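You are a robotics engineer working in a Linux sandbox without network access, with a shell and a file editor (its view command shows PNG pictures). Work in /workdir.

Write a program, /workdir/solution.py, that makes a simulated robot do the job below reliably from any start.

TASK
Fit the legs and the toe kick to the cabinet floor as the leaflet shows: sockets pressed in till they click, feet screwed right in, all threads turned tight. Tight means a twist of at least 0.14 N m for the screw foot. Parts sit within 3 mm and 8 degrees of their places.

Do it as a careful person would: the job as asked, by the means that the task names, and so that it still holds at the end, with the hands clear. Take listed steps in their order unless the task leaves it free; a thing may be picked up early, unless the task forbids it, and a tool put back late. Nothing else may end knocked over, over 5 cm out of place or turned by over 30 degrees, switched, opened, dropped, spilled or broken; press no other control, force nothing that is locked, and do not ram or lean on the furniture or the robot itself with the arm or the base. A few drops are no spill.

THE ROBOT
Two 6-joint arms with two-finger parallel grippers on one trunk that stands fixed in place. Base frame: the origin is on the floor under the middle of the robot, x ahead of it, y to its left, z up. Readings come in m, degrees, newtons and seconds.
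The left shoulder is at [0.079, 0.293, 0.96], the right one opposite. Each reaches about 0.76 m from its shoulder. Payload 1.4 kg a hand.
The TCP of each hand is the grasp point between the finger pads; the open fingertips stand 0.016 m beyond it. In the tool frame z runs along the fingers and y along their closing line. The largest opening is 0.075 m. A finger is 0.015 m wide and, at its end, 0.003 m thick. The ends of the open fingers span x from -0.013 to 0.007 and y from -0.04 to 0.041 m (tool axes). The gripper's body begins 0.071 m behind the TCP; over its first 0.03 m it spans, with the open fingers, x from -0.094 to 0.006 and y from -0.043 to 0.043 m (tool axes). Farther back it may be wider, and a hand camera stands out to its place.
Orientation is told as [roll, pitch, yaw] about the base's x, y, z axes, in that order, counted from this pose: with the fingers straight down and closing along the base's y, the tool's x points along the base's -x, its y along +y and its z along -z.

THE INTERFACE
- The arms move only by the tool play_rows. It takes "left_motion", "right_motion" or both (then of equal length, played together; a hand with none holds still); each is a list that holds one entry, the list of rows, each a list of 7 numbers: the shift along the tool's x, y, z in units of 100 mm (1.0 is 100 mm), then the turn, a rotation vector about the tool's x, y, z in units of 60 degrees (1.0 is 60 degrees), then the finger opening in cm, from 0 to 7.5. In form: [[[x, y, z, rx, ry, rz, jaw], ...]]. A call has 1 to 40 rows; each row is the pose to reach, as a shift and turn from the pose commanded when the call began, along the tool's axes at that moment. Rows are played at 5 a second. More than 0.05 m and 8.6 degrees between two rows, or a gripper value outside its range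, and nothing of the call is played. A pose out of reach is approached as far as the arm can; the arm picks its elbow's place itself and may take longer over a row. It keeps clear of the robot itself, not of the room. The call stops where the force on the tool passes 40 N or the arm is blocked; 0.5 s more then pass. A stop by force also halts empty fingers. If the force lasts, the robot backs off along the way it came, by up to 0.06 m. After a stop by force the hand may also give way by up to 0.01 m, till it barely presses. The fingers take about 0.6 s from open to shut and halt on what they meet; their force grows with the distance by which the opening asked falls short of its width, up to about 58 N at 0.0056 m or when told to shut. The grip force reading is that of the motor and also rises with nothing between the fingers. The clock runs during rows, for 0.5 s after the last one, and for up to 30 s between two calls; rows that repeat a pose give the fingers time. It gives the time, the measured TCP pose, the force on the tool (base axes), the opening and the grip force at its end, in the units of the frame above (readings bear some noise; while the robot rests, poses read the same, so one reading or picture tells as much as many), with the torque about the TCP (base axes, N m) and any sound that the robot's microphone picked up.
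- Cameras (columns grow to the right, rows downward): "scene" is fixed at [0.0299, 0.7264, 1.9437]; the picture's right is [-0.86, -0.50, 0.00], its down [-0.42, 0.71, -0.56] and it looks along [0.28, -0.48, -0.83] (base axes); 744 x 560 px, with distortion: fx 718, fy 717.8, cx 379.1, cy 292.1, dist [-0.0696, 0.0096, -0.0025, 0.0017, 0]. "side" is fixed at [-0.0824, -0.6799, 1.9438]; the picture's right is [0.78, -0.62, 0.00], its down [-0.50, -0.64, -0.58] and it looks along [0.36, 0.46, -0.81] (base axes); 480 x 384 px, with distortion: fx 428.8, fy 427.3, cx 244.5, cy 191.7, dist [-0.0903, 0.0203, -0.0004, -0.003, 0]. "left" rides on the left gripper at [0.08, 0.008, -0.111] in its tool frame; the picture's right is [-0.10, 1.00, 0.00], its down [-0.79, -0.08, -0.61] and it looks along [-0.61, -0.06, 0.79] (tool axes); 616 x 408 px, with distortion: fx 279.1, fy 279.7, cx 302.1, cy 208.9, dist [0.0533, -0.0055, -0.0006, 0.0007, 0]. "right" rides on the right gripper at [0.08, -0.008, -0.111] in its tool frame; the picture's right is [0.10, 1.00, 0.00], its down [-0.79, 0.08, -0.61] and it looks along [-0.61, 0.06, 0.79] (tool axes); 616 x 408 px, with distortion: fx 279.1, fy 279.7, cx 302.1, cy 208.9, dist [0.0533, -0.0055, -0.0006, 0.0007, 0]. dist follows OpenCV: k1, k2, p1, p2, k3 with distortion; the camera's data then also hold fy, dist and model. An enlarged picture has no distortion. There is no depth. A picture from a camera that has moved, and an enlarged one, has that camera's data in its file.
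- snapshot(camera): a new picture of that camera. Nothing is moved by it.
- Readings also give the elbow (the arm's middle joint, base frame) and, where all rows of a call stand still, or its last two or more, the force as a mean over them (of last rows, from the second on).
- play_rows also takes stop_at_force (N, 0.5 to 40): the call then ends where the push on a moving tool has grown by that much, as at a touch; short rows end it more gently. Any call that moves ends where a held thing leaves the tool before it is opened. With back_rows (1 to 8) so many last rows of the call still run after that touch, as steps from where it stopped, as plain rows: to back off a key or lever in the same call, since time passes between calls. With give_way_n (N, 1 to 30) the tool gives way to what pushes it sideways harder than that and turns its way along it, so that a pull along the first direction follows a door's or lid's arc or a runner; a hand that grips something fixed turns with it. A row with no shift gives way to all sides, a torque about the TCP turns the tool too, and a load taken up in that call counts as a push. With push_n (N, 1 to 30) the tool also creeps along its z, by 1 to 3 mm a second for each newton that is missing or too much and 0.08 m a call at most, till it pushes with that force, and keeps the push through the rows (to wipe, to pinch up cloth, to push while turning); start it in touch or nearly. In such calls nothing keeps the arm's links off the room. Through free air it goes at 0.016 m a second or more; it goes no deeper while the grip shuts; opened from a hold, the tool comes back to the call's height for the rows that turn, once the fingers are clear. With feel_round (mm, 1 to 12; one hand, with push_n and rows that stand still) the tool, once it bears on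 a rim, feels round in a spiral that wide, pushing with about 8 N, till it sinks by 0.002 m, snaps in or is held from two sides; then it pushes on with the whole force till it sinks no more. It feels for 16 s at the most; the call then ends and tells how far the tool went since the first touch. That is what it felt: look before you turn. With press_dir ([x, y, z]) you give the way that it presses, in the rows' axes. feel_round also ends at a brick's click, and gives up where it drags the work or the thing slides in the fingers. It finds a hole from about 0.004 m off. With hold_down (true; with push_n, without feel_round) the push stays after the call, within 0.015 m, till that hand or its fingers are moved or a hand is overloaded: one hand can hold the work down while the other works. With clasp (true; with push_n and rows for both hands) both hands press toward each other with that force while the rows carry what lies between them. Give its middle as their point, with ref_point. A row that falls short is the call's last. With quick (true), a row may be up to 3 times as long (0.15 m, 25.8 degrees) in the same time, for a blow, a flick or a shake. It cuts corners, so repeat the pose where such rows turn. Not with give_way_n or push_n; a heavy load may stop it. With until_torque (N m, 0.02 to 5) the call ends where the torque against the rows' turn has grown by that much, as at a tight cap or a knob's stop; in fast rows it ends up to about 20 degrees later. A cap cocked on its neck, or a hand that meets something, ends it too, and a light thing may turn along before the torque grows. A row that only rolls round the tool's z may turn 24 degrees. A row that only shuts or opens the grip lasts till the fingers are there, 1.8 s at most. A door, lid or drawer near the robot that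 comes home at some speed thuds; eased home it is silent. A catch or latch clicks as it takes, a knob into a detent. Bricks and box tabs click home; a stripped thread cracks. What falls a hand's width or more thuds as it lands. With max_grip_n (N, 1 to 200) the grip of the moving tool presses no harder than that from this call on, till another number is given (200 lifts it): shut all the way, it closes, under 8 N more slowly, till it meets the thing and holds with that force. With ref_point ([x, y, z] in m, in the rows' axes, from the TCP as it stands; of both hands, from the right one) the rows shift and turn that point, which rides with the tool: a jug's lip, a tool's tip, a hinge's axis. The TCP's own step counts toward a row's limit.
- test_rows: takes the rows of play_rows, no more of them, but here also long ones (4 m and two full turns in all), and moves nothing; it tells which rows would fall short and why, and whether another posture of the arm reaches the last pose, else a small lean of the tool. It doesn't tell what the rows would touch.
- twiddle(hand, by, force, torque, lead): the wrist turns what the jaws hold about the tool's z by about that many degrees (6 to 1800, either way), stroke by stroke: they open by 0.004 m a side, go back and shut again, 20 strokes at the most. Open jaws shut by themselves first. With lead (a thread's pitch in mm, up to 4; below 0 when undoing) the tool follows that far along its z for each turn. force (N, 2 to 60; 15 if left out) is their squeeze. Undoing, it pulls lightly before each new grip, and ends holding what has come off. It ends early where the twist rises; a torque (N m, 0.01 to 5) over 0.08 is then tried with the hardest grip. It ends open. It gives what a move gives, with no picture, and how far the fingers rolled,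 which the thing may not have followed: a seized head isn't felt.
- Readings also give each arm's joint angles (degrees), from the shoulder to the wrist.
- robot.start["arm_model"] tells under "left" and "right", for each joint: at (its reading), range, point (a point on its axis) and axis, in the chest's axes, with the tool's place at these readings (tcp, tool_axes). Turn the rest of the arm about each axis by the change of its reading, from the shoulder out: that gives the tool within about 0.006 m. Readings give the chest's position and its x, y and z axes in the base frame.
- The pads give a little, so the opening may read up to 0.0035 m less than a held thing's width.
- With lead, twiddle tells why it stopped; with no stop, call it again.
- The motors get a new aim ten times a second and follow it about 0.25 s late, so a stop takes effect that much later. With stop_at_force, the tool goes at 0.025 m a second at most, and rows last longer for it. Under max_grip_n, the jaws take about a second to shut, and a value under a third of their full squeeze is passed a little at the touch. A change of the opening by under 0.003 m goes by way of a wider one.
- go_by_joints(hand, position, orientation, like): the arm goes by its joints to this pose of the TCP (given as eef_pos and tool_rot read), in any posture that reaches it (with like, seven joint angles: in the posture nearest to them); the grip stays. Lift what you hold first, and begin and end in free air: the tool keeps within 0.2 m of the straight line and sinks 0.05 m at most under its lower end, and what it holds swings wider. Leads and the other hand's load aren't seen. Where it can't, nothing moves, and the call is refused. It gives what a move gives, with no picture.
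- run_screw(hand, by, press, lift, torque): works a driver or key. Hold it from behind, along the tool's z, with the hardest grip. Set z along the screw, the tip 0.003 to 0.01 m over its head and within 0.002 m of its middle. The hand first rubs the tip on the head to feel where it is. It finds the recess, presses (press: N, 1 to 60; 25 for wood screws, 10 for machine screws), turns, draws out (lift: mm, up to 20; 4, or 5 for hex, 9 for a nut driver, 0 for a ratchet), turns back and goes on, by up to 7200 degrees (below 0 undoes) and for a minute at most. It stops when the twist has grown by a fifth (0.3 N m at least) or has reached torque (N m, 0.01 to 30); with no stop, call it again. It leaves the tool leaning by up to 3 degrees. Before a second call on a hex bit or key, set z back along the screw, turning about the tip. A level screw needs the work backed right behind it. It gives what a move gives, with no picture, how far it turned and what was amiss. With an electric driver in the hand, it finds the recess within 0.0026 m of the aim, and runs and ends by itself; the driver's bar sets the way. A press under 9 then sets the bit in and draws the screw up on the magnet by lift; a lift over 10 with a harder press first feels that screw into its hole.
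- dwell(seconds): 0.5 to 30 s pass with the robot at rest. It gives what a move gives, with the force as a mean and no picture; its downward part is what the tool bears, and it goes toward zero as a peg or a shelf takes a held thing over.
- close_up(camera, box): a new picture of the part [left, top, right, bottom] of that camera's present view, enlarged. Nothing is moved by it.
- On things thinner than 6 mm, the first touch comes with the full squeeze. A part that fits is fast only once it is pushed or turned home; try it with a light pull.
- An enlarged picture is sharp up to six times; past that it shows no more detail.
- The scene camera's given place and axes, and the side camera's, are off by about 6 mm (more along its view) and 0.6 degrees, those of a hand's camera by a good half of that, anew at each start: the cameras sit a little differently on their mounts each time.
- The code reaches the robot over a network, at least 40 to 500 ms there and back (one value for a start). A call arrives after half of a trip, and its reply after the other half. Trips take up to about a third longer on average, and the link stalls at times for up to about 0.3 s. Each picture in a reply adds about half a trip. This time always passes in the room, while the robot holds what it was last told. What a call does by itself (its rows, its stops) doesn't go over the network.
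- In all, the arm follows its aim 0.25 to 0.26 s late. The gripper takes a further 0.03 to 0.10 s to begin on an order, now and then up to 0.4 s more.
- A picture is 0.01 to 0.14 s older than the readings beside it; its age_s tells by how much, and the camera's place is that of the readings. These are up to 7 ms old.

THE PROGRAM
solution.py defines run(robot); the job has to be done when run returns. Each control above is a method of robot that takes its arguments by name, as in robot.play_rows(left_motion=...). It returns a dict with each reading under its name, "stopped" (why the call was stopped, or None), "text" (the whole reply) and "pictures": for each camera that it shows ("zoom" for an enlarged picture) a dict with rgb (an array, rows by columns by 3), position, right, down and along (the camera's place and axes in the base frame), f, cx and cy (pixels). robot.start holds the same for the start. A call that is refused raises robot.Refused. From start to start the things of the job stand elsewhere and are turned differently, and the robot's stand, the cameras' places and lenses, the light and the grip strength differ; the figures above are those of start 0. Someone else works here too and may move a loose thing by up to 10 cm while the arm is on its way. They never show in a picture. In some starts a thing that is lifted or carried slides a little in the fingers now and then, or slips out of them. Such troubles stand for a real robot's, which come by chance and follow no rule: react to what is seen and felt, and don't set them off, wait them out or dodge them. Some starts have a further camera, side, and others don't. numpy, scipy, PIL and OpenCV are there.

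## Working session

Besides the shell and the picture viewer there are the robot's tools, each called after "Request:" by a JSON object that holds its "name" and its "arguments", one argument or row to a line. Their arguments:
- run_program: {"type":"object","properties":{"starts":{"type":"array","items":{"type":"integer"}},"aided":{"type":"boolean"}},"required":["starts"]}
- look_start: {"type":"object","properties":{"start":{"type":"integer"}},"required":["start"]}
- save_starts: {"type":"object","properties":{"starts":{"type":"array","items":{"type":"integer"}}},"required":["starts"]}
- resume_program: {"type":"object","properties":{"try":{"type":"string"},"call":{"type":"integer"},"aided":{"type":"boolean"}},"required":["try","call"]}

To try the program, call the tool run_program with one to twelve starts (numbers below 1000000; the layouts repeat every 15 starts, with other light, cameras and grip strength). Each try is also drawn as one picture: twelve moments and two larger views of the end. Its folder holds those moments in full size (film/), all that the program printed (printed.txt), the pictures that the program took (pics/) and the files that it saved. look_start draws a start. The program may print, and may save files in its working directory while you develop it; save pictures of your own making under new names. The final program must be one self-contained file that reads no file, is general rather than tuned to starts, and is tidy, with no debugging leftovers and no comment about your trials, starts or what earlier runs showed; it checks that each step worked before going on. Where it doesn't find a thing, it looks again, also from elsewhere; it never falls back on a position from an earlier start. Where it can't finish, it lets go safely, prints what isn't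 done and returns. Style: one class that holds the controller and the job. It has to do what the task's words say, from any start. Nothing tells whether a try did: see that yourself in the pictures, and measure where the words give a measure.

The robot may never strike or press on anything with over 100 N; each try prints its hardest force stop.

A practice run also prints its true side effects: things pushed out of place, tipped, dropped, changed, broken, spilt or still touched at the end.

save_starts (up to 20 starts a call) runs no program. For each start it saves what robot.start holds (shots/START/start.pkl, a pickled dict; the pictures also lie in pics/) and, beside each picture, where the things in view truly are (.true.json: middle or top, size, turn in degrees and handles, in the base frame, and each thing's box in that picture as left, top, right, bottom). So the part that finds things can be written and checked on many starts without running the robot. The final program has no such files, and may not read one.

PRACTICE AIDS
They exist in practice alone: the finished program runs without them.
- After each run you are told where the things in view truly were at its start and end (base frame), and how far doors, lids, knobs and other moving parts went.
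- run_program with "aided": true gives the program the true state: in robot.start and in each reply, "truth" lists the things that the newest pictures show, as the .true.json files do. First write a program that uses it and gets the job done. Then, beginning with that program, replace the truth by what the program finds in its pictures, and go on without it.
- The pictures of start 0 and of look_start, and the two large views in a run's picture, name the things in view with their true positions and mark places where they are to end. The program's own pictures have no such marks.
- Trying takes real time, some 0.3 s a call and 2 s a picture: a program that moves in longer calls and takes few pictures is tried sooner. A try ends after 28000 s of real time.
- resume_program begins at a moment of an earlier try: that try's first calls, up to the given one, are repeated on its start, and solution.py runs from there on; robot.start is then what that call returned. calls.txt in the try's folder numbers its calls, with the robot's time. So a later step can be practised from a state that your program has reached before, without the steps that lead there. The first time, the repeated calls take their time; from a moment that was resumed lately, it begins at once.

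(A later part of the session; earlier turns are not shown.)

```bash
cd /workdir && wc -l src/*.py dev/*.py tools/*.py && cat build.sh
```

```text
   210 src/a_geometry.py
   128 src/b_camera.py
   194 src/c_shapes.py
    66 src/d_parts.py
   164 src/e_search.py
   235 src/f_plan.py
   258 src/j_control.py
   144 src/k_survey.py
   174 src/l_handle.py
   241 src/m_job.py
   190 src/n_kick.py
     4 src/z_run.py
    39 dev/base0.py
    95 dev/common.py
    27 dev/e1.py
    31 dev/e2.py
    38 dev/e3.py
    18 dev/e4.py
    60 dev/e5.py
    27 dev/e6.py
    67 dev/e7.py
    23 dev/e8.py
    26 dev/e_screw.py
     4 dev/full.py
    28 tools/cam.py
    23 tools/conv.py
    47 tools/dv.py
     7 tools/edit.py
    46 tools/fitkin.py
    25 tools/fitkin2.py
    12 tools/layouts.py
    88 tools/mock.py
     8 tools/mont.py
    11 tools/ortho.py
    45 tools/pnp.py
    41 tools/pnp2.py
    33 tools/state.py
    27 tools/survey_test.py
    22 tools/taps.py
    11 tools/truth.py
    24 tools/world.py
  2961 total
#!/bin/bash
# build.sh [dev file]: joins the sources to solution.py
cd /workdir
if [ -n "$1" ]; then cat src/[a-y]_*.py dev/common.py "$1" > solution.py; else cat src/[a-z]_*.py > solution.py; fi
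cat src/[a-y]_*.py > lib.py
python3 -m py_compile solution.py
```

```bash
cd /workdir && cat src/m_job.py
```

```text
    # ------------------------------------------------------------------------------------------------ the legs

    def advance(self, name):
        """Brings one part of a kind to its leg, or does what has to come before that."""
        legs = LEGS[self.open_legs(name)]
        strays = [thing for thing in self.loose if thing.kind.name in LEG_PARTS
                  and np.linalg.norm(legs - middle_of(thing)[:2], axis=1).min() < 70 * MM]
        parts = strays[:1] or self.things(name)
        if not parts:
            self.doubts = []
            raise RuntimeError(f"no {name} is to be seen")
        fitting = parts[0].kind.name == name
        grasp = self.plan(parts, fitting)
        if not grasp or not grasp.firm:
            blocker = self.find_blocker(parts, legs, fitting, grasp.cost - 8 if grasp else np.inf)
            if blocker and blocker.kind.large:
                return self.stand_kick()
            if blocker:
                grasp = self.plan([blocker], False, reserved=[(middle_of(part), 0.17) for part in parts]) or grasp
        if not grasp:
            raise RuntimeError(f"no {parts[0].kind.name} can be brought to its place")
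        grasp = self.fetch(grasp)
        self.deliver(grasp.arm, grasp.prospects, grasp.firm)

    def find_blocker(self, parts, legs, fitting, cost):
        """The loose thing without which one of these parts could be handled for less than this cost, or None."""
        places = np.vstack([[middle_of(part) for part in parts], np.c_[legs, [FLOOR_TOP] * len(legs)]])
        others = [thing for thing in self.loose if thing.kind.name != "holder" and all(thing is not part for part in parts)
                  and apart(thing.pose, KICK_READY) > 20 * MM]
        others.sort(key=lambda thing: distances(places, [(thing.kind.shape, thing.pose)], 0.3).min())
        plans = [self.plan(parts, fitting, [other]) for other in others[:4]]
        costs = [plan.cost + 8 * other.kind.large if plan else np.inf for plan, other in zip(plans, others)]
        if costs and min(costs) < cost:
            return others[np.argmin(costs)]
        return others[self.random.integers(min(len(others), 1 + self.setbacks, 4))] if others and np.isinf(cost) else None

    def deliver(self, arm, prospects, firm):
        """Fits the part in the hand where it can go straight to a leg; else sets it down."""
        kind = arm.load.kind
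        for _ in range(3 * firm):
            cost, goal = self.best_place(arm, prospects.goals, prospects.goal_costs, kind.entry - kind.seat + HOVER)
            if np.isinf(cost) or cost > self.best_place(arm, prospects.rests, prospects.rest_costs, RISE)[0] + 4:
                break
            leg = int(np.linalg.norm(LEGS - goal[:2, 3], axis=1).argmin())
            entry = self.take_aim(arm, leg, shift(z=kind.entry - kind.seat) @ goal)
            if entry is not None and self.feel_in(arm, entry):
                return self.leave_on_leg(arm, leg)
            self.move(arm, shift(z=kind.entry + HOVER - self.load_pose(arm)[2, 3]) @ true_pose(arm, arm.aim), 0.4)
        self.set_down(arm, prospects)

    def take_aim(self, arm, leg, entry):
        """Brings a part over its leg and sees both in one picture. Gives the pose in which it should enter, or None
        if it has slid in the fingers so far that the hand can't bring it there."""
        kind = arm.load.kind
        support = self.fitted.get(({"tube": "socket", "clip": "tube", "foot": "tube"}.get(kind.name), leg))
        shape, pose = (support.kind.shape, support.pose) if support else (LEG_HOLES, shift(*LEGS[leg]))
        self.travel(arm, self.load_joints(arm, shift(z=HOVER) @ entry))
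        view = self.regard_load(arm, carry(pose, shape.corners))
        spread = np.r_[np.array([2.5, 2.5, 0.2]) * MM, np.array([1, 1, 0] if kind.entry > 0.1 else [0.1, 0.1, 0.5]) * DEG + 1e-4]
        fit = fit_shape([view], shape, pose, spread, [(kind.shape, self.load_pose(arm)), *self.screens(support)])
        if fit and fit.score < FOUND:
            raise RuntimeError("the leg isn't where it was seen")
        if fit:
            entry = shift(*(carry(fit.pose, [(0, 0, kind.entry - pose[2, 3])])[0] - entry[:3, 3])[:2]) @ entry
        cost = pose_costs(arm, (shift(z=kind.seat - kind.entry) @ entry @ inverse(arm.load.grip))[None], arm.load.width,
                          self.bodies(), kind.entry - kind.seat, 25 * DEG)
        self.trim(arm)
        return entry if np.isfinite(cost[0]) else None

    def tap(self, arm, pose, force):
        """Lowers the load onto a pose and bears on it lightly. Tells where it got to from there."""
        path = np.array([self.load_joints(arm, shift(z=height * MM) @ pose) for height in (10, 10, 7, 4, 1.5, -2, -5)])
        stopped = self.play(arm, path[:4])
        self.trim(arm, 0.6)
        stopped = stopped or self.play(arm, path[4:] + np.outer((0, 0.5, 1), self.leaning(arm, -UP * force, pose[:3, 3])))
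        if not self.holds(arm) or (stopped and "reach" not in stopped):
            raise RuntimeError(f"the {arm.load.kind.name} was stopped over its leg: {stopped}")
        return self.load_pose(arm)[:3, 3] - pose[:3, 3]

    def feel_in(self, arm, entry):
        """Taps wherever the opening most likely is, until the part sinks in and goes home. Tells whether it did."""
        offsets = np.moveaxis(np.mgrid[-20:21, -20:21], 0, -1) * 0.25 * MM
        squares = (offsets ** 2).sum(-1) / MM ** 2
        belief, heights, drift = np.exp(-squares / 2) + 0.03 * np.exp(-squares / 12), [], np.zeros(2)
        for _ in range(12):
            aim = offsets.reshape(-1, 2)[ndimage.gaussian_filter(belief, 3.2).argmax()]
            rim = np.clip(np.median(heights) + 1 * MM, -2 * MM, 4 * MM) if heights else 0.0
            reached = self.tap(arm, shift(*aim - drift, rim) @ entry, 5 if arm.load.kind.name == "socket" else 3) + (*aim - drift, rim)
            sunk = reached[2] < np.median([-0.7 * MM, *heights]) - 1.3 * MM
            if sunk and self.push_home(arm, shift(*reached[:2]) @ entry):
                return True
            heights.append(reached[2])
            drift = np.clip(drift + 0.4 * (reached[:2] - aim), -3 * MM, 3 * MM)
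            belief *= 1 - 0.9 / (1 + np.exp((np.linalg.norm(offsets - reached[:2], axis=-1) - 1 * MM) / (0.2 * MM)))
        return False

    def push_home(self, arm, entry):
        """Presses a socket in until it clicks, or slides another part down as far as it goes. Tells whether it got there."""
        kind = arm.load.kind
        if kind.name == "socket":
            self.clicked = False
            for force in (8, 14, 19, 24, 29, 33):
                stopped = self.bear(arm, shift(z=-6 * MM) @ entry, force)
                if self.clicked or stopped or (force > 12 and self.load_pose(arm)[2, 3] > kind.entry - 2 * MM):
                    break
            return self.clicked or self.load_pose(arm)[2, 3] < kind.seat + 1 * MM
        seat = shift(z=kind.seat - kind.entry) @ entry
        if kind.name == "clip":
            seat = level(*(self.fitted["tube", int(np.linalg.norm(LEGS - seat[:2, 3], axis=1).argmin())].pose[:2, 3] + seat[:2, 3]) / 2, kind.seat)
        way = blend(entry, seat, np.linspace(0, 1, 3 + int((kind.entry - kind.seat) / (8 * MM)))[1:])
        self.play(arm, self.load_joints(arm, way) + self.leaning(arm, -UP * 2, seat[:3, 3]))
        for force, turn in ((4, 0), (7, 4), (7, -4), (10, 0)):
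            self.bear(arm, shift(z=-2 * MM) @ seat @ spin(2, turn * DEG), force)
            if self.load_pose(arm)[2, 3] < kind.seat + 2.5 * MM:
                return True
        return False

    def leave_on_leg(self, arm, leg):
        """Lets go of a part on its leg, a clip with its tab turned exactly to the front, and checks how it sits."""
        kind = arm.load.kind
        for _ in range(3 * (kind.name == "clip")):
            self.play(arm, arm.joints[None])
            self.regard_load(arm)
            here = self.load_pose(arm)
            if abs(heading(here)) < 0.8 * DEG:
                break
            self.play(arm, self.load_joints(arm, here @ spin(2, -heading(here)))[None])
        part = SimpleNamespace(kind=kind, pose=level(*self.load_pose(arm)[:2, 3], kind.seat, heading(self.load_pose(arm))))
        self.release(arm, max(RISE, kind.entry - kind.seat + HOVER))
        view = self.photo(arm.name, carry(part.pose, kind.shape.corners), 0.3)
        fit = fit_shape([view], kind.shape, part.pose, np.r_[np.array([1.5, 1.5, 3]) * MM, np.array([1, 1, 3]) * DEG], self.screens())
        if not fit or fit.score < FOUND:
            raise RuntimeError(f"the {kind.name} isn't seen on its leg")
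        part.pose = fit.pose
        self.note_on_leg(part, leg, 5 * MM)

    def screw_arc(self, foot):
        """The arm that can turn a foot farthest in one stroke, its grasp, and the middle and the angle of the stroke."""
        kind, choices = foot.kind, []
        for arm, pitch in itertools.product(self.arms, np.arange(0, 56, 5) * DEG):
            grasp = grasp_poses(kind.grip * UP, 0, pitch, BACKS[0] * np.sin(pitch))
            base = carry(arm.stand, [arm.links.base])[0]
            yaws = np.arctan2(*(foot.pose[:2, 3] - base[:2])[::-1]) + np.arange(115, -116, -5) * DEG
            costs = pose_costs(arm, rigid(about(2, yaws), (*foot.pose[:2, 3], FOOT_HOME)) @ grasp, OPEN, self.bodies(foot),
                               kind.seat - FOOT_HOME, margin=(6 * MM, 5 * DEG))
            for run in ndimage.find_objects(ndimage.label(np.isfinite(costs))[0]):
                stroke = min(np.ptp(yaws[run]), np.pi)
                merit = stroke * (1 - 0.6 * pitch) - 2 * (len(arm.sightings) < 5)
                choices += [SimpleNamespace(arm=arm, grasp=grasp, foot=foot, middle=yaws[run].mean(), stroke=stroke, merit=merit)] * (stroke > 0.3)
        if not choices:
            raise RuntimeError("no hand can turn the foot")
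        return max(choices, key=lambda choice: choice.merit)

    def arc_joints(self, arc, turns, heights):
        """Joint angles for the hand at a foot, turned clockwise from the middle of its stroke, with the foot at some heights."""
        places = np.r_[arc.axis, 0] + np.multiply.outer(heights, UP)
        return joints_for(arc.arm, rigid(about(2, arc.middle - np.asarray(turns)), places) @ arc.grasp)[0]

    def screw(self, leg):
        """Screws a foot in with a light grip by as much as the pictures show to be left, then tightens it with a hard one."""
        foot = self.fitted["foot", leg]
        arc = self.screw_arc(foot)
        arm, arc.axis, arc.arm.gap, tight = arc.arm, foot.pose[:2, 3], OPEN, False
        self.travel(arm, self.arc_joints(arc, 0, foot.kind.seat + 30 * MM))
        for _ in range(10):
            height = self.see_foot(arm, foot)
            if not hasattr(foot, "home"):
                foot.home = np.clip(height - foot.kind.seat, -3 * MM, 3 * MM) + FOOT_HOME
            left = (height - foot.home) / THREAD_PITCH * 2 * np.pi
            if tight and height < foot.home + 2.5 * MM:
                return self.tight.add(leg)
            arc.axis = (foot.pose[:2, 3] + LEGS[leg]) / 2
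            self.trim(arm)
            self.follow(arm, self.arc_joints(arc, 0, height + np.array([20, 8, 0]) * MM))
            self.trim(arm, 0.5)
            if left > 50 * DEG and not tight:
                height = self.spin_foot(arc, height, left)
            else:
                tight = self.tighten(arc, height)
                foot.home -= 0.6 * MM * (not tight)
            self.follow(arm, self.arc_joints(arc, 0, np.linspace(height, foot.kind.seat + 30 * MM, 4)))
        raise RuntimeError("the foot doesn't come right in and tight")

    def see_foot(self, arm, foot):
        """Measures a foot on its tube, and tells the height of its lower end."""
        view = self.photo(arm.name, carry(foot.pose, FOOT.corners), 0.5)
        spread = np.r_[np.array([3, 3, 3]) * MM, 1.5 * DEG, 1.5 * DEG, 1e-4]
        fits = [fit_shape([view], FOOT, level(*foot.pose[:2, 3], z), spread, self.screens(foot), 2)
                for z in np.linspace(FOOT_HOME, foot.kind.seat, 3)]
        fit = max(filter(None, fits), key=lambda one: one.merit, default=None)
        if not fit or fit.score < FOUND:
            self.fitted = {key: part for key, part in self.fitted.items() if part is not foot}
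            raise RuntimeError("the foot isn't seen on its tube")
        foot.pose = level(*carry(fit.pose, [foot.kind.grip * UP])[0, :2], fit.pose[2, 3])
        return fit.pose[2, 3]

    def swing(self, arc, start, end, heights, lead=0.0):
        """Turns the hand about the foot's axis."""
        count = 2 + int(abs(end - start) / (14 * DEG))
        self.follow(arc.arm, self.arc_joints(arc, np.linspace(start, end, count), np.linspace(*heights, count)) + lead, quick=True)

    def grip_foot(self, arm, force):
        self.set_gap(arm, 0, max_grip_n=force)
        if abs(self.width(arm) - KINDS["foot"].width) > 5 * MM:
            raise RuntimeError("the fingers didn't close on the foot")

    def open_hand(self, arm):
        self.play(arm, arm.joints[None])
        self.set_gap(arm, OPEN)

    def spin_foot(self, arc, height, angle):
        """Turns a foot in by an angle, stroke by stroke, with a grip that slips at the stop. Tells how high it should be then."""
        strokes = int(np.ceil(angle / arc.stroke))
        arm, half, now = arc.arm, angle / strokes / 2, 0.0
        for _ in range(strokes):
            self.swing(arc, now, -half, (height, height))
            self.grip_foot(arm, 14)
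            lower = height - THREAD_PITCH * half / np.pi
            self.swing(arc, -half, half, (height - 1 * MM, lower - 1 * MM))
            now, height, stalled = half, lower, self.reading[f"{arm.name}_torque"][2] > 0.2
            self.open_hand(arm)
            if stalled:
                break
        self.swing(arc, now, 0.0, (height, height))
        return height

    def tighten(self, arc, height):
        """Twists a foot with the hardest grip, a little farther each time. Tells whether it stood the twist."""
        arm, tight = arc.arm, False
        turns = np.arange(-1, 1, 4 * DEG / min(arc.stroke / 2, 35 * DEG)) * min(arc.stroke / 2, 35 * DEG)
        self.swing(arc, 0.0, turns[0], (height, height))
        self.grip_foot(arm, 200)
        for turn in turns[1:]:
            self.follow(arm, self.arc_joints(arc, [turn], height - 1 * MM))
            tight = self.reading[f"{arm.name}_torque"][2] > TIGHT
            if tight:
                break
        self.open_hand(arm)
        self.swing(arc, turn, 0.0, (height, height))
        return tight
```

```bash
cd /workdir && cat src/a_geometry.py src/d_parts.py
```

```text
"""Fits the legs and the toe kick to the cabinet floor.

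Everything is worked out in the floor's frame: the origin lies on the bench under the middle of the hole
pattern, x points to the floor's back, y to its left and z up. Lengths are in metres, angles in radians.
"""
import itertools
from functools import lru_cache
from types import SimpleNamespace

import cv2
import numpy as np
from scipy import ndimage
from scipy.optimize import least_squares
from scipy.spatial import ConvexHull
from scipy.spatial.transform import Rotation

MM = 0.001
DEG = np.pi / 180
HANDS = ("left", "right")
BENCH_HEIGHT = 0.74
FLOOR_TOP = 18 * MM
FLOOR_X = (-0.1552, 0.1248)
FLOOR_Y = (-0.18, 0.18)
LEGS = np.array([(0.075, 0.12), (0.075, -0.12), (-0.075, 0.12), (-0.075, -0.12)])
FRONT_LEGS = (2, 3)
PEGS = np.array([(x, y) for x in (-19 * MM, 19 * MM) for y in (-19 * MM, 19 * MM)])
HOLES = np.array([(*(leg + peg), FLOOR_TOP) for leg in LEGS for peg in PEGS])
UP = np.array([0.0, 0.0, 1.0])
FINGERS_DOWN = np.diag([-1.0, 1.0, -1.0])
OPEN = 75 * MM
STIFFNESS = np.array([80.0, 80.0, 80.0, 10.0, 10.0, 10.0])  # N m per radian that a joint trails its aim


# ---------------------------------------------------------------------------------------------- rigid poses

def rigid(axes=np.eye(3), place=(0.0, 0.0, 0.0)):
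    """4 x 4 poses from axes and places; both may be stacks."""
    axes, place = np.asarray(axes, float), np.asarray(place, float)
    pose = np.zeros(np.broadcast_shapes(axes.shape[:-2], place.shape[:-1]) + (4, 4))
    pose[..., :3, :3], pose[..., :3, 3], pose[..., 3, 3] = axes, place, 1.0
    return pose


def shift(x=0.0, y=0.0, z=0.0):
    return rigid(place=(x, y, z))


def about(axis, angle):
    """Turns about the x (0), y (1) or z (2) axis."""
    angle = np.asarray(angle, float)
    axes = np.zeros(angle.shape + (3, 3))
    i, j = (axis + 1) % 3, (axis + 2) % 3
    axes[..., axis, axis] = 1.0
    axes[..., i, i] = axes[..., j, j] = np.cos(angle)
    axes[..., j, i] = np.sin(angle)
    axes[..., i, j] = -np.sin(angle)
    return axes


def spin(axis, angle):
    return rigid(about(axis, angle))


def level(x, y, z, yaw=0.0):
    return rigid(about(2, yaw), (x, y, z))


def inverse(pose):
    axes = np.swapaxes(pose[..., :3, :3], -1, -2)
    return rigid(axes, -(axes @ pose[..., :3, 3:])[..., 0])


def carry(pose, points):
    return np.asarray(points) @ np.swapaxes(pose[..., :3, :3], -1, -2) + pose[..., None, :3, 3]


def from_twist(twist):
    """The pose with this shift and rotation vector."""
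    twist = np.asarray(twist, float)
    return rigid(Rotation.from_rotvec(twist[..., 3:]).as_matrix(), twist[..., :3])


def to_twist(pose):
    return np.concatenate([pose[..., :3, 3], Rotation.from_matrix(pose[..., :3, :3]).as_rotvec()], -1)


def blend(start, end, share):
    """Poses at these shares of the straight way between two poses."""
    return start @ from_twist(np.multiply.outer(share, to_twist(inverse(start) @ end)))


def heading(pose):
    return np.arctan2(pose[..., 1, 0], pose[..., 0, 0])


def lean(pose):
    return np.arccos(np.clip(pose[..., 2, 2], -1, 1))


def wrap(angle, period=2 * np.pi):
    return (angle + period / 2) % period - period / 2


def unit(vector):
    return vector / np.maximum(np.linalg.norm(vector, axis=-1, keepdims=True), 1e-12)


def apart(a, b):
    """Distance between the origins of two poses."""
    return np.linalg.norm(a[..., :3, 3] - b[..., :3, 3], axis=-1)


def tool_pose(place, yaw=0.0, pitch=0.0):
    """A hand whose fingers close level and lean by pitch towards yaw, with the camera below them."""
    return rigid(about(2, yaw) @ about(1, -np.asarray(pitch)) @ FINGERS_DOWN, place)


# ----------------------------------------------------------------------------------------------- kinematics
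# Joints: swivel, shoulder, elbow, wrist pitch, wrist bend, roll.

def arm_links(model, chest):
    """Link lengths and joint limits out of the robot's own description of an arm."""
    point, axis = np.array(model["point"]) + chest, np.array(model["axis"])
    at, limits = np.radians(model["at"]), np.radians(model["range"])
    outward = np.cross(axis[1], UP)
    upper, fore = point[3] - point[1], point[4] - point[3]
    wrist = point[5] - axis[5] * (axis[5] @ (point[5] - point[4]))
    swivel = np.abs(limits[0]).min()
    return SimpleNamespace(
        base=np.array([*point[0, :2], point[1, 2]]), shoulder=outward @ (point[1] - point[0]),
        upper=np.linalg.norm(upper), fore=np.linalg.norm(fore), wrist=np.linalg.norm(wrist - point[4]),
        crank=np.arctan2(outward @ fore, fore[2]) - at[1] - at[3],
        tcp=np.array(model["tool_axes"]) @ (np.array(model["tcp"]) + chest - wrist),
        limits=np.array([(-swivel, swivel), limits[1], limits[3], limits[4], limits[5] - np.pi / 2, limits[6]]))


def arm_points(links, joints):
    """Places of the elbow, the wrist's pitch axis and the wrist's centre."""
    swivel, shoulder, elbow, pitch = np.moveaxis(joints, -1, 0)[:4]
    out, up, points = links.shoulder, 0.0, []
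    for length, angle in ((links.upper, shoulder), (links.fore, shoulder + elbow + links.crank),
                          (links.wrist, shoulder + elbow + pitch)):
        out, up = out + length * np.sin(angle), up + length * np.cos(angle)
        points.append(links.base + np.stack([out * np.cos(swivel), out * np.sin(swivel), up], -1))
    return points


def forward(links, joints):
    axes = (about(2, joints[..., 0]) @ about(1, joints[..., 1:4].sum(-1))
            @ about(0, joints[..., 4]) @ about(2, joints[..., 5]))
    return rigid(axes, arm_points(links, joints)[2] + axes @ links.tcp)


def backward(links, pose):
    """Joints for a pose, elbow up, and the length by which the arm could still stretch."""
    wrist = pose[..., :3, 3] - pose[..., :3, :3] @ links.tcp - links.base
    swivel = np.arctan2(wrist[..., 1], wrist[..., 0])
    axes = about(2, -swivel) @ pose[..., :3, :3]
    slope = np.arctan2(axes[..., 0, 2], axes[..., 2, 2]) % (2 * np.pi)
    out = np.hypot(wrist[..., 0], wrist[..., 1]) - links.shoulder - links.wrist * np.sin(slope)
    up = wrist[..., 2] - links.wrist * np.cos(slope)
    span = np.hypot(out, up)
    fold = np.arccos(np.clip((span ** 2 - links.upper ** 2 - links.fore ** 2) / (2 * links.upper * links.fore), -1, 1))
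    shoulder = np.arctan2(out, up) - np.arctan2(links.fore * np.sin(fold), links.upper + links.fore * np.cos(fold))
    elbow = fold - links.crank
    joints = np.stack([swivel, shoulder, elbow, slope - shoulder - elbow, -np.arcsin(np.clip(axes[..., 1, 2], -1, 1)),
                       np.arctan2(axes[..., 1, 0], axes[..., 1, 1])], -1)
    return joints, links.upper + links.fore - span


def jacobian(links, joints):
    """Shift and turn of the TCP, in the base's axes, per radian of each joint."""
    step = 1e-5
    here, moved = forward(links, joints), forward(links, joints + step * np.eye(6))
    turn = Rotation.from_matrix(moved[:, :3, :3] @ here[:3, :3].T).as_rotvec()
    return np.hstack([moved[:, :3, 3] - here[:3, 3], turn]).T / step


# What the readings don't tell is held in one vector of errors per arm.
ZEROS, SAG, PLAY, STAND, MOUNT = slice(0, 6), slice(6, 12), slice(12, 18), slice(18, 24), slice(24, 30)
ERROR_SPREAD = np.r_[np.array([0.5, 0.7, 0.7, 4, 3, 4]) * DEG, np.array([0.01, 0.4, 0.4, 0.5, 0.4, 0.01]) * DEG,
                     [0.1 * DEG] * 6, [25 * MM] * 3, [1 * DEG] * 3, [2.5 * MM] * 3, [0.3 * DEG] * 3]


def joint_errors(errors, joints, play=0.0):
    """How far the links stand from what the motors read."""
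    shoulder, fore, slope = (joints[..., 1:n].sum(-1) for n in (2, 3, 4))
    none, hand = np.zeros_like(slope), np.sin(slope) * np.cos(joints[..., 4])
    load = np.stack([none, np.sin(shoulder) + 0.7 * np.sin(fore) + 0.2 * hand - 1, np.sin(fore) + 0.3 * hand - 1,
                     hand, np.sin(joints[..., 4]) * np.cos(slope), none], -1)
    return errors[ZEROS] + errors[SAG] * load + errors[PLAY] * play


def true_stand(arm, errors):
    """From the robot's base frame to the floor's frame, as this arm sees it."""
    return arm.stand @ rigid(place=arm.links.base) @ from_twist(errors[STAND]) @ rigid(place=-arm.links.base)


def true_pose(arm, joints, play=0.0, errors=None):
    errors = arm.errors if errors is None else errors
    return true_stand(arm, errors) @ forward(arm.links, joints + joint_errors(errors, joints, play))


def joints_for(arm, pose):
    """Motor angles that truly put the TCP at a pose, and how much room (radians) the tightest joint has left."""
    links, stretch = backward(arm.links, inverse(true_stand(arm, arm.errors)) @ pose)
    joints = links - joint_errors(arm.errors, links)
    room = np.minimum(joints - arm.links.limits[:, 0], arm.links.limits[:, 1] - joints).min(-1)
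    fold = np.minimum(joints[..., 2], links[..., 2]) + arm.links.crank
    return joints, np.minimum(room, np.where(stretch > 0, (fold - 8 * DEG) / 2, stretch * 10 - 4 * DEG))


def finger_shape():
    """One finger in the tool's axes, with its pad in the plane y = 0."""
    rings = [(16, -10, 4, 3), (-5, -16, 6, 8), (-35, -35, 7, 20), (-55, -50, 8, 29), (-71, -100, 8, 29)]
    corners = [np.array([(x, y, z) for x in (near, far) for y in (0, thick)]) * MM for z, near, far, thick in rings]
    return SimpleNamespace(solids=[convex(np.vstack(pair)) for pair in zip(corners, corners[1:])])


FINGER = finger_shape()


def finger_screens(tcp, gap):
    return [(FINGER, tcp @ shift(y=gap / 2)), (FINGER, tcp @ shift(y=-gap / 2) @ np.diag([1.0, -1.0, 1.0, 1.0]))]


# Each part's origin is the middle of its lowest face as it is fitted; the clip's tab points along -x.
SOCKET = joined(prism(square(53.2), 10, 13.5), prism(square(39.5), 13.5, 37), prism(square(19.8), 14, 37, solid=False),
                *(prism(disc(7, 12) + peg / MM, 0, 10) for peg in PEGS))
TUBE = joined(prism(disc(34), 20, 91), prism(disc(26.8), 20, 91, solid=False), prism(square(17.6), 0, 20, spacing=1.5))
FOOT = joined(prism(disc(54.2), 26.5, 41.3), prism(disc(23.8, 24), 0, 26.5),
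              prism(disc(45.3), 41, 42, solid=False), prism(disc(40.8), 41, 42, solid=False))
CLIP = joined(prism(disc(42.5), 0, 18), prism(disc(35.4), 0, 18, solid=False), prism(box((-34.3, -20.5), (-4, 4)), 0, 18),
              prism(np.array([(-10.7, 0), (10.7, 0), (10.7, 12), (6, 18), (-6, 18), (-10.7, 12)]), -37.1, -34.3,
                    spin(2, np.pi / 2) @ spin(0, np.pi / 2)))
# The toe kick's origin is the middle of its back's lower edge; its channels face +x.
KICK = joined(prism(box((-16, 0), (-180, 180)), 0, 100, spacing=6),
              *(prism(box((0, 7), sorted((y + side * 5.8, y + side * 15.2))), 11.5, 58, spacing=4)
                for y in (-120, 120) for side in (-1, 1)))
STAND_SHAPE = joined(prism(box((-38, 22), (-92, 92)), -6, 0, spacing=20),
                     *(prism(box((-28, 12), (y - 14, y + 14)), 0, 20, spacing=20) for y in (-70, 70)))
POCKETS = np.array([(x, y, 6 * MM) for x in (-45 * MM, 45 * MM) for y in (-45 * MM, 45 * MM)])
HOLDER = joined(prism(square(160), 0, 24, spacing=6), *(prism(disc(27, 16) + pocket[:2] / MM, 6, 24, solid=False) for pocket in POCKETS))
LEG_HOLES = joined(*(prism(disc(8, 12) + peg / MM, 17, 18, solid=False) for peg in PEGS))
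FLOOR = joined(prism(box(np.divide(FLOOR_X, MM), np.divide(FLOOR_Y, MM)), 0, FLOOR_TOP / MM, spacing=8))
LEAFLET = joined(prism(box((0, 3), (-210, 210)), 3, 300, spin(1, 30 * DEG), spacing=12))
LEAFLET_ROOM = joined(prism(np.array([(0, 0), (200, 0), (152, 263)]), -213, 213, spin(0, np.pi / 2), spacing=600))
# The bench, with the room that is left to the equipment beside the job.
BENCH = joined(prism(square(3000), -50, 0, spacing=3000), prism(box((80, 600), (500, 1000)), 0, 55, spacing=3000))


def make_kind(name, shape, count, colour, turns, tilts, middle, **lengths):
    """A kind of thing: how many there are, under how many turns it looks alike (0 if round), the tilts (degrees) at
    which it can rest and the height of its middle. The fingers take it at the height grip, where it has its width.
    It first meets its leg at the height entry, and goes down to seat."""
    return SimpleNamespace(name=name, shape=shape, count=count, colour=colour, turns=turns, tilts=tilts, middle=middle * MM,
                           large=np.ptp(shape.corners[:, 1]) > 0.1, **{key: value * MM for key, value in lengths.items()})


KINDS = {kind.name: kind for kind in (
    make_kind("floor", FLOOR, 1, None, 1, (0,), 9),
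    make_kind("holder", HOLDER, 2, None, 4, (0,), 12),
    make_kind("toe kick", KICK, 1, "grey", 1, (0,), 50, width=16, grip=83),
    make_kind("socket", SOCKET, 4, "grey", 4, (0, 106, 180), 22, width=39.5, grip=29, entry=18, seat=9),
    make_kind("tube", TUBE, 4, "grey", 4, (0, 90, 180), 55, width=34, grip=67, entry=46, seat=24.5),
    make_kind("clip", CLIP, 2, "orange", 1, (0,), 9, width=42.5, grip=14, entry=115.5, seat=46),
    make_kind("foot", FOOT, 4, "grey", 0, (0, 60, 90, 180), 32, width=54.2, grip=35, entry=115.5, seat=111))}
LEG_PARTS = ("socket", "tube", "clip", "foot")
THREAD_PITCH = 5 * MM
FOOT_HOME = 96 * MM
CLIP_SLACK = 3 * DEG  # how far a clip's tab may point aside
TIGHT = 0.33  # N m, well over the twist that counts as tight
KICK_WEIGHT = 4.0  # N
KICK_GAP = 55 * MM
KICK_HOME = shift(-112.5 * MM, 0, FLOOR_TOP)
KICK_READY = shift(-134 * MM, 0, FLOOR_TOP)  # where the toe kick is stood before it is hung
```

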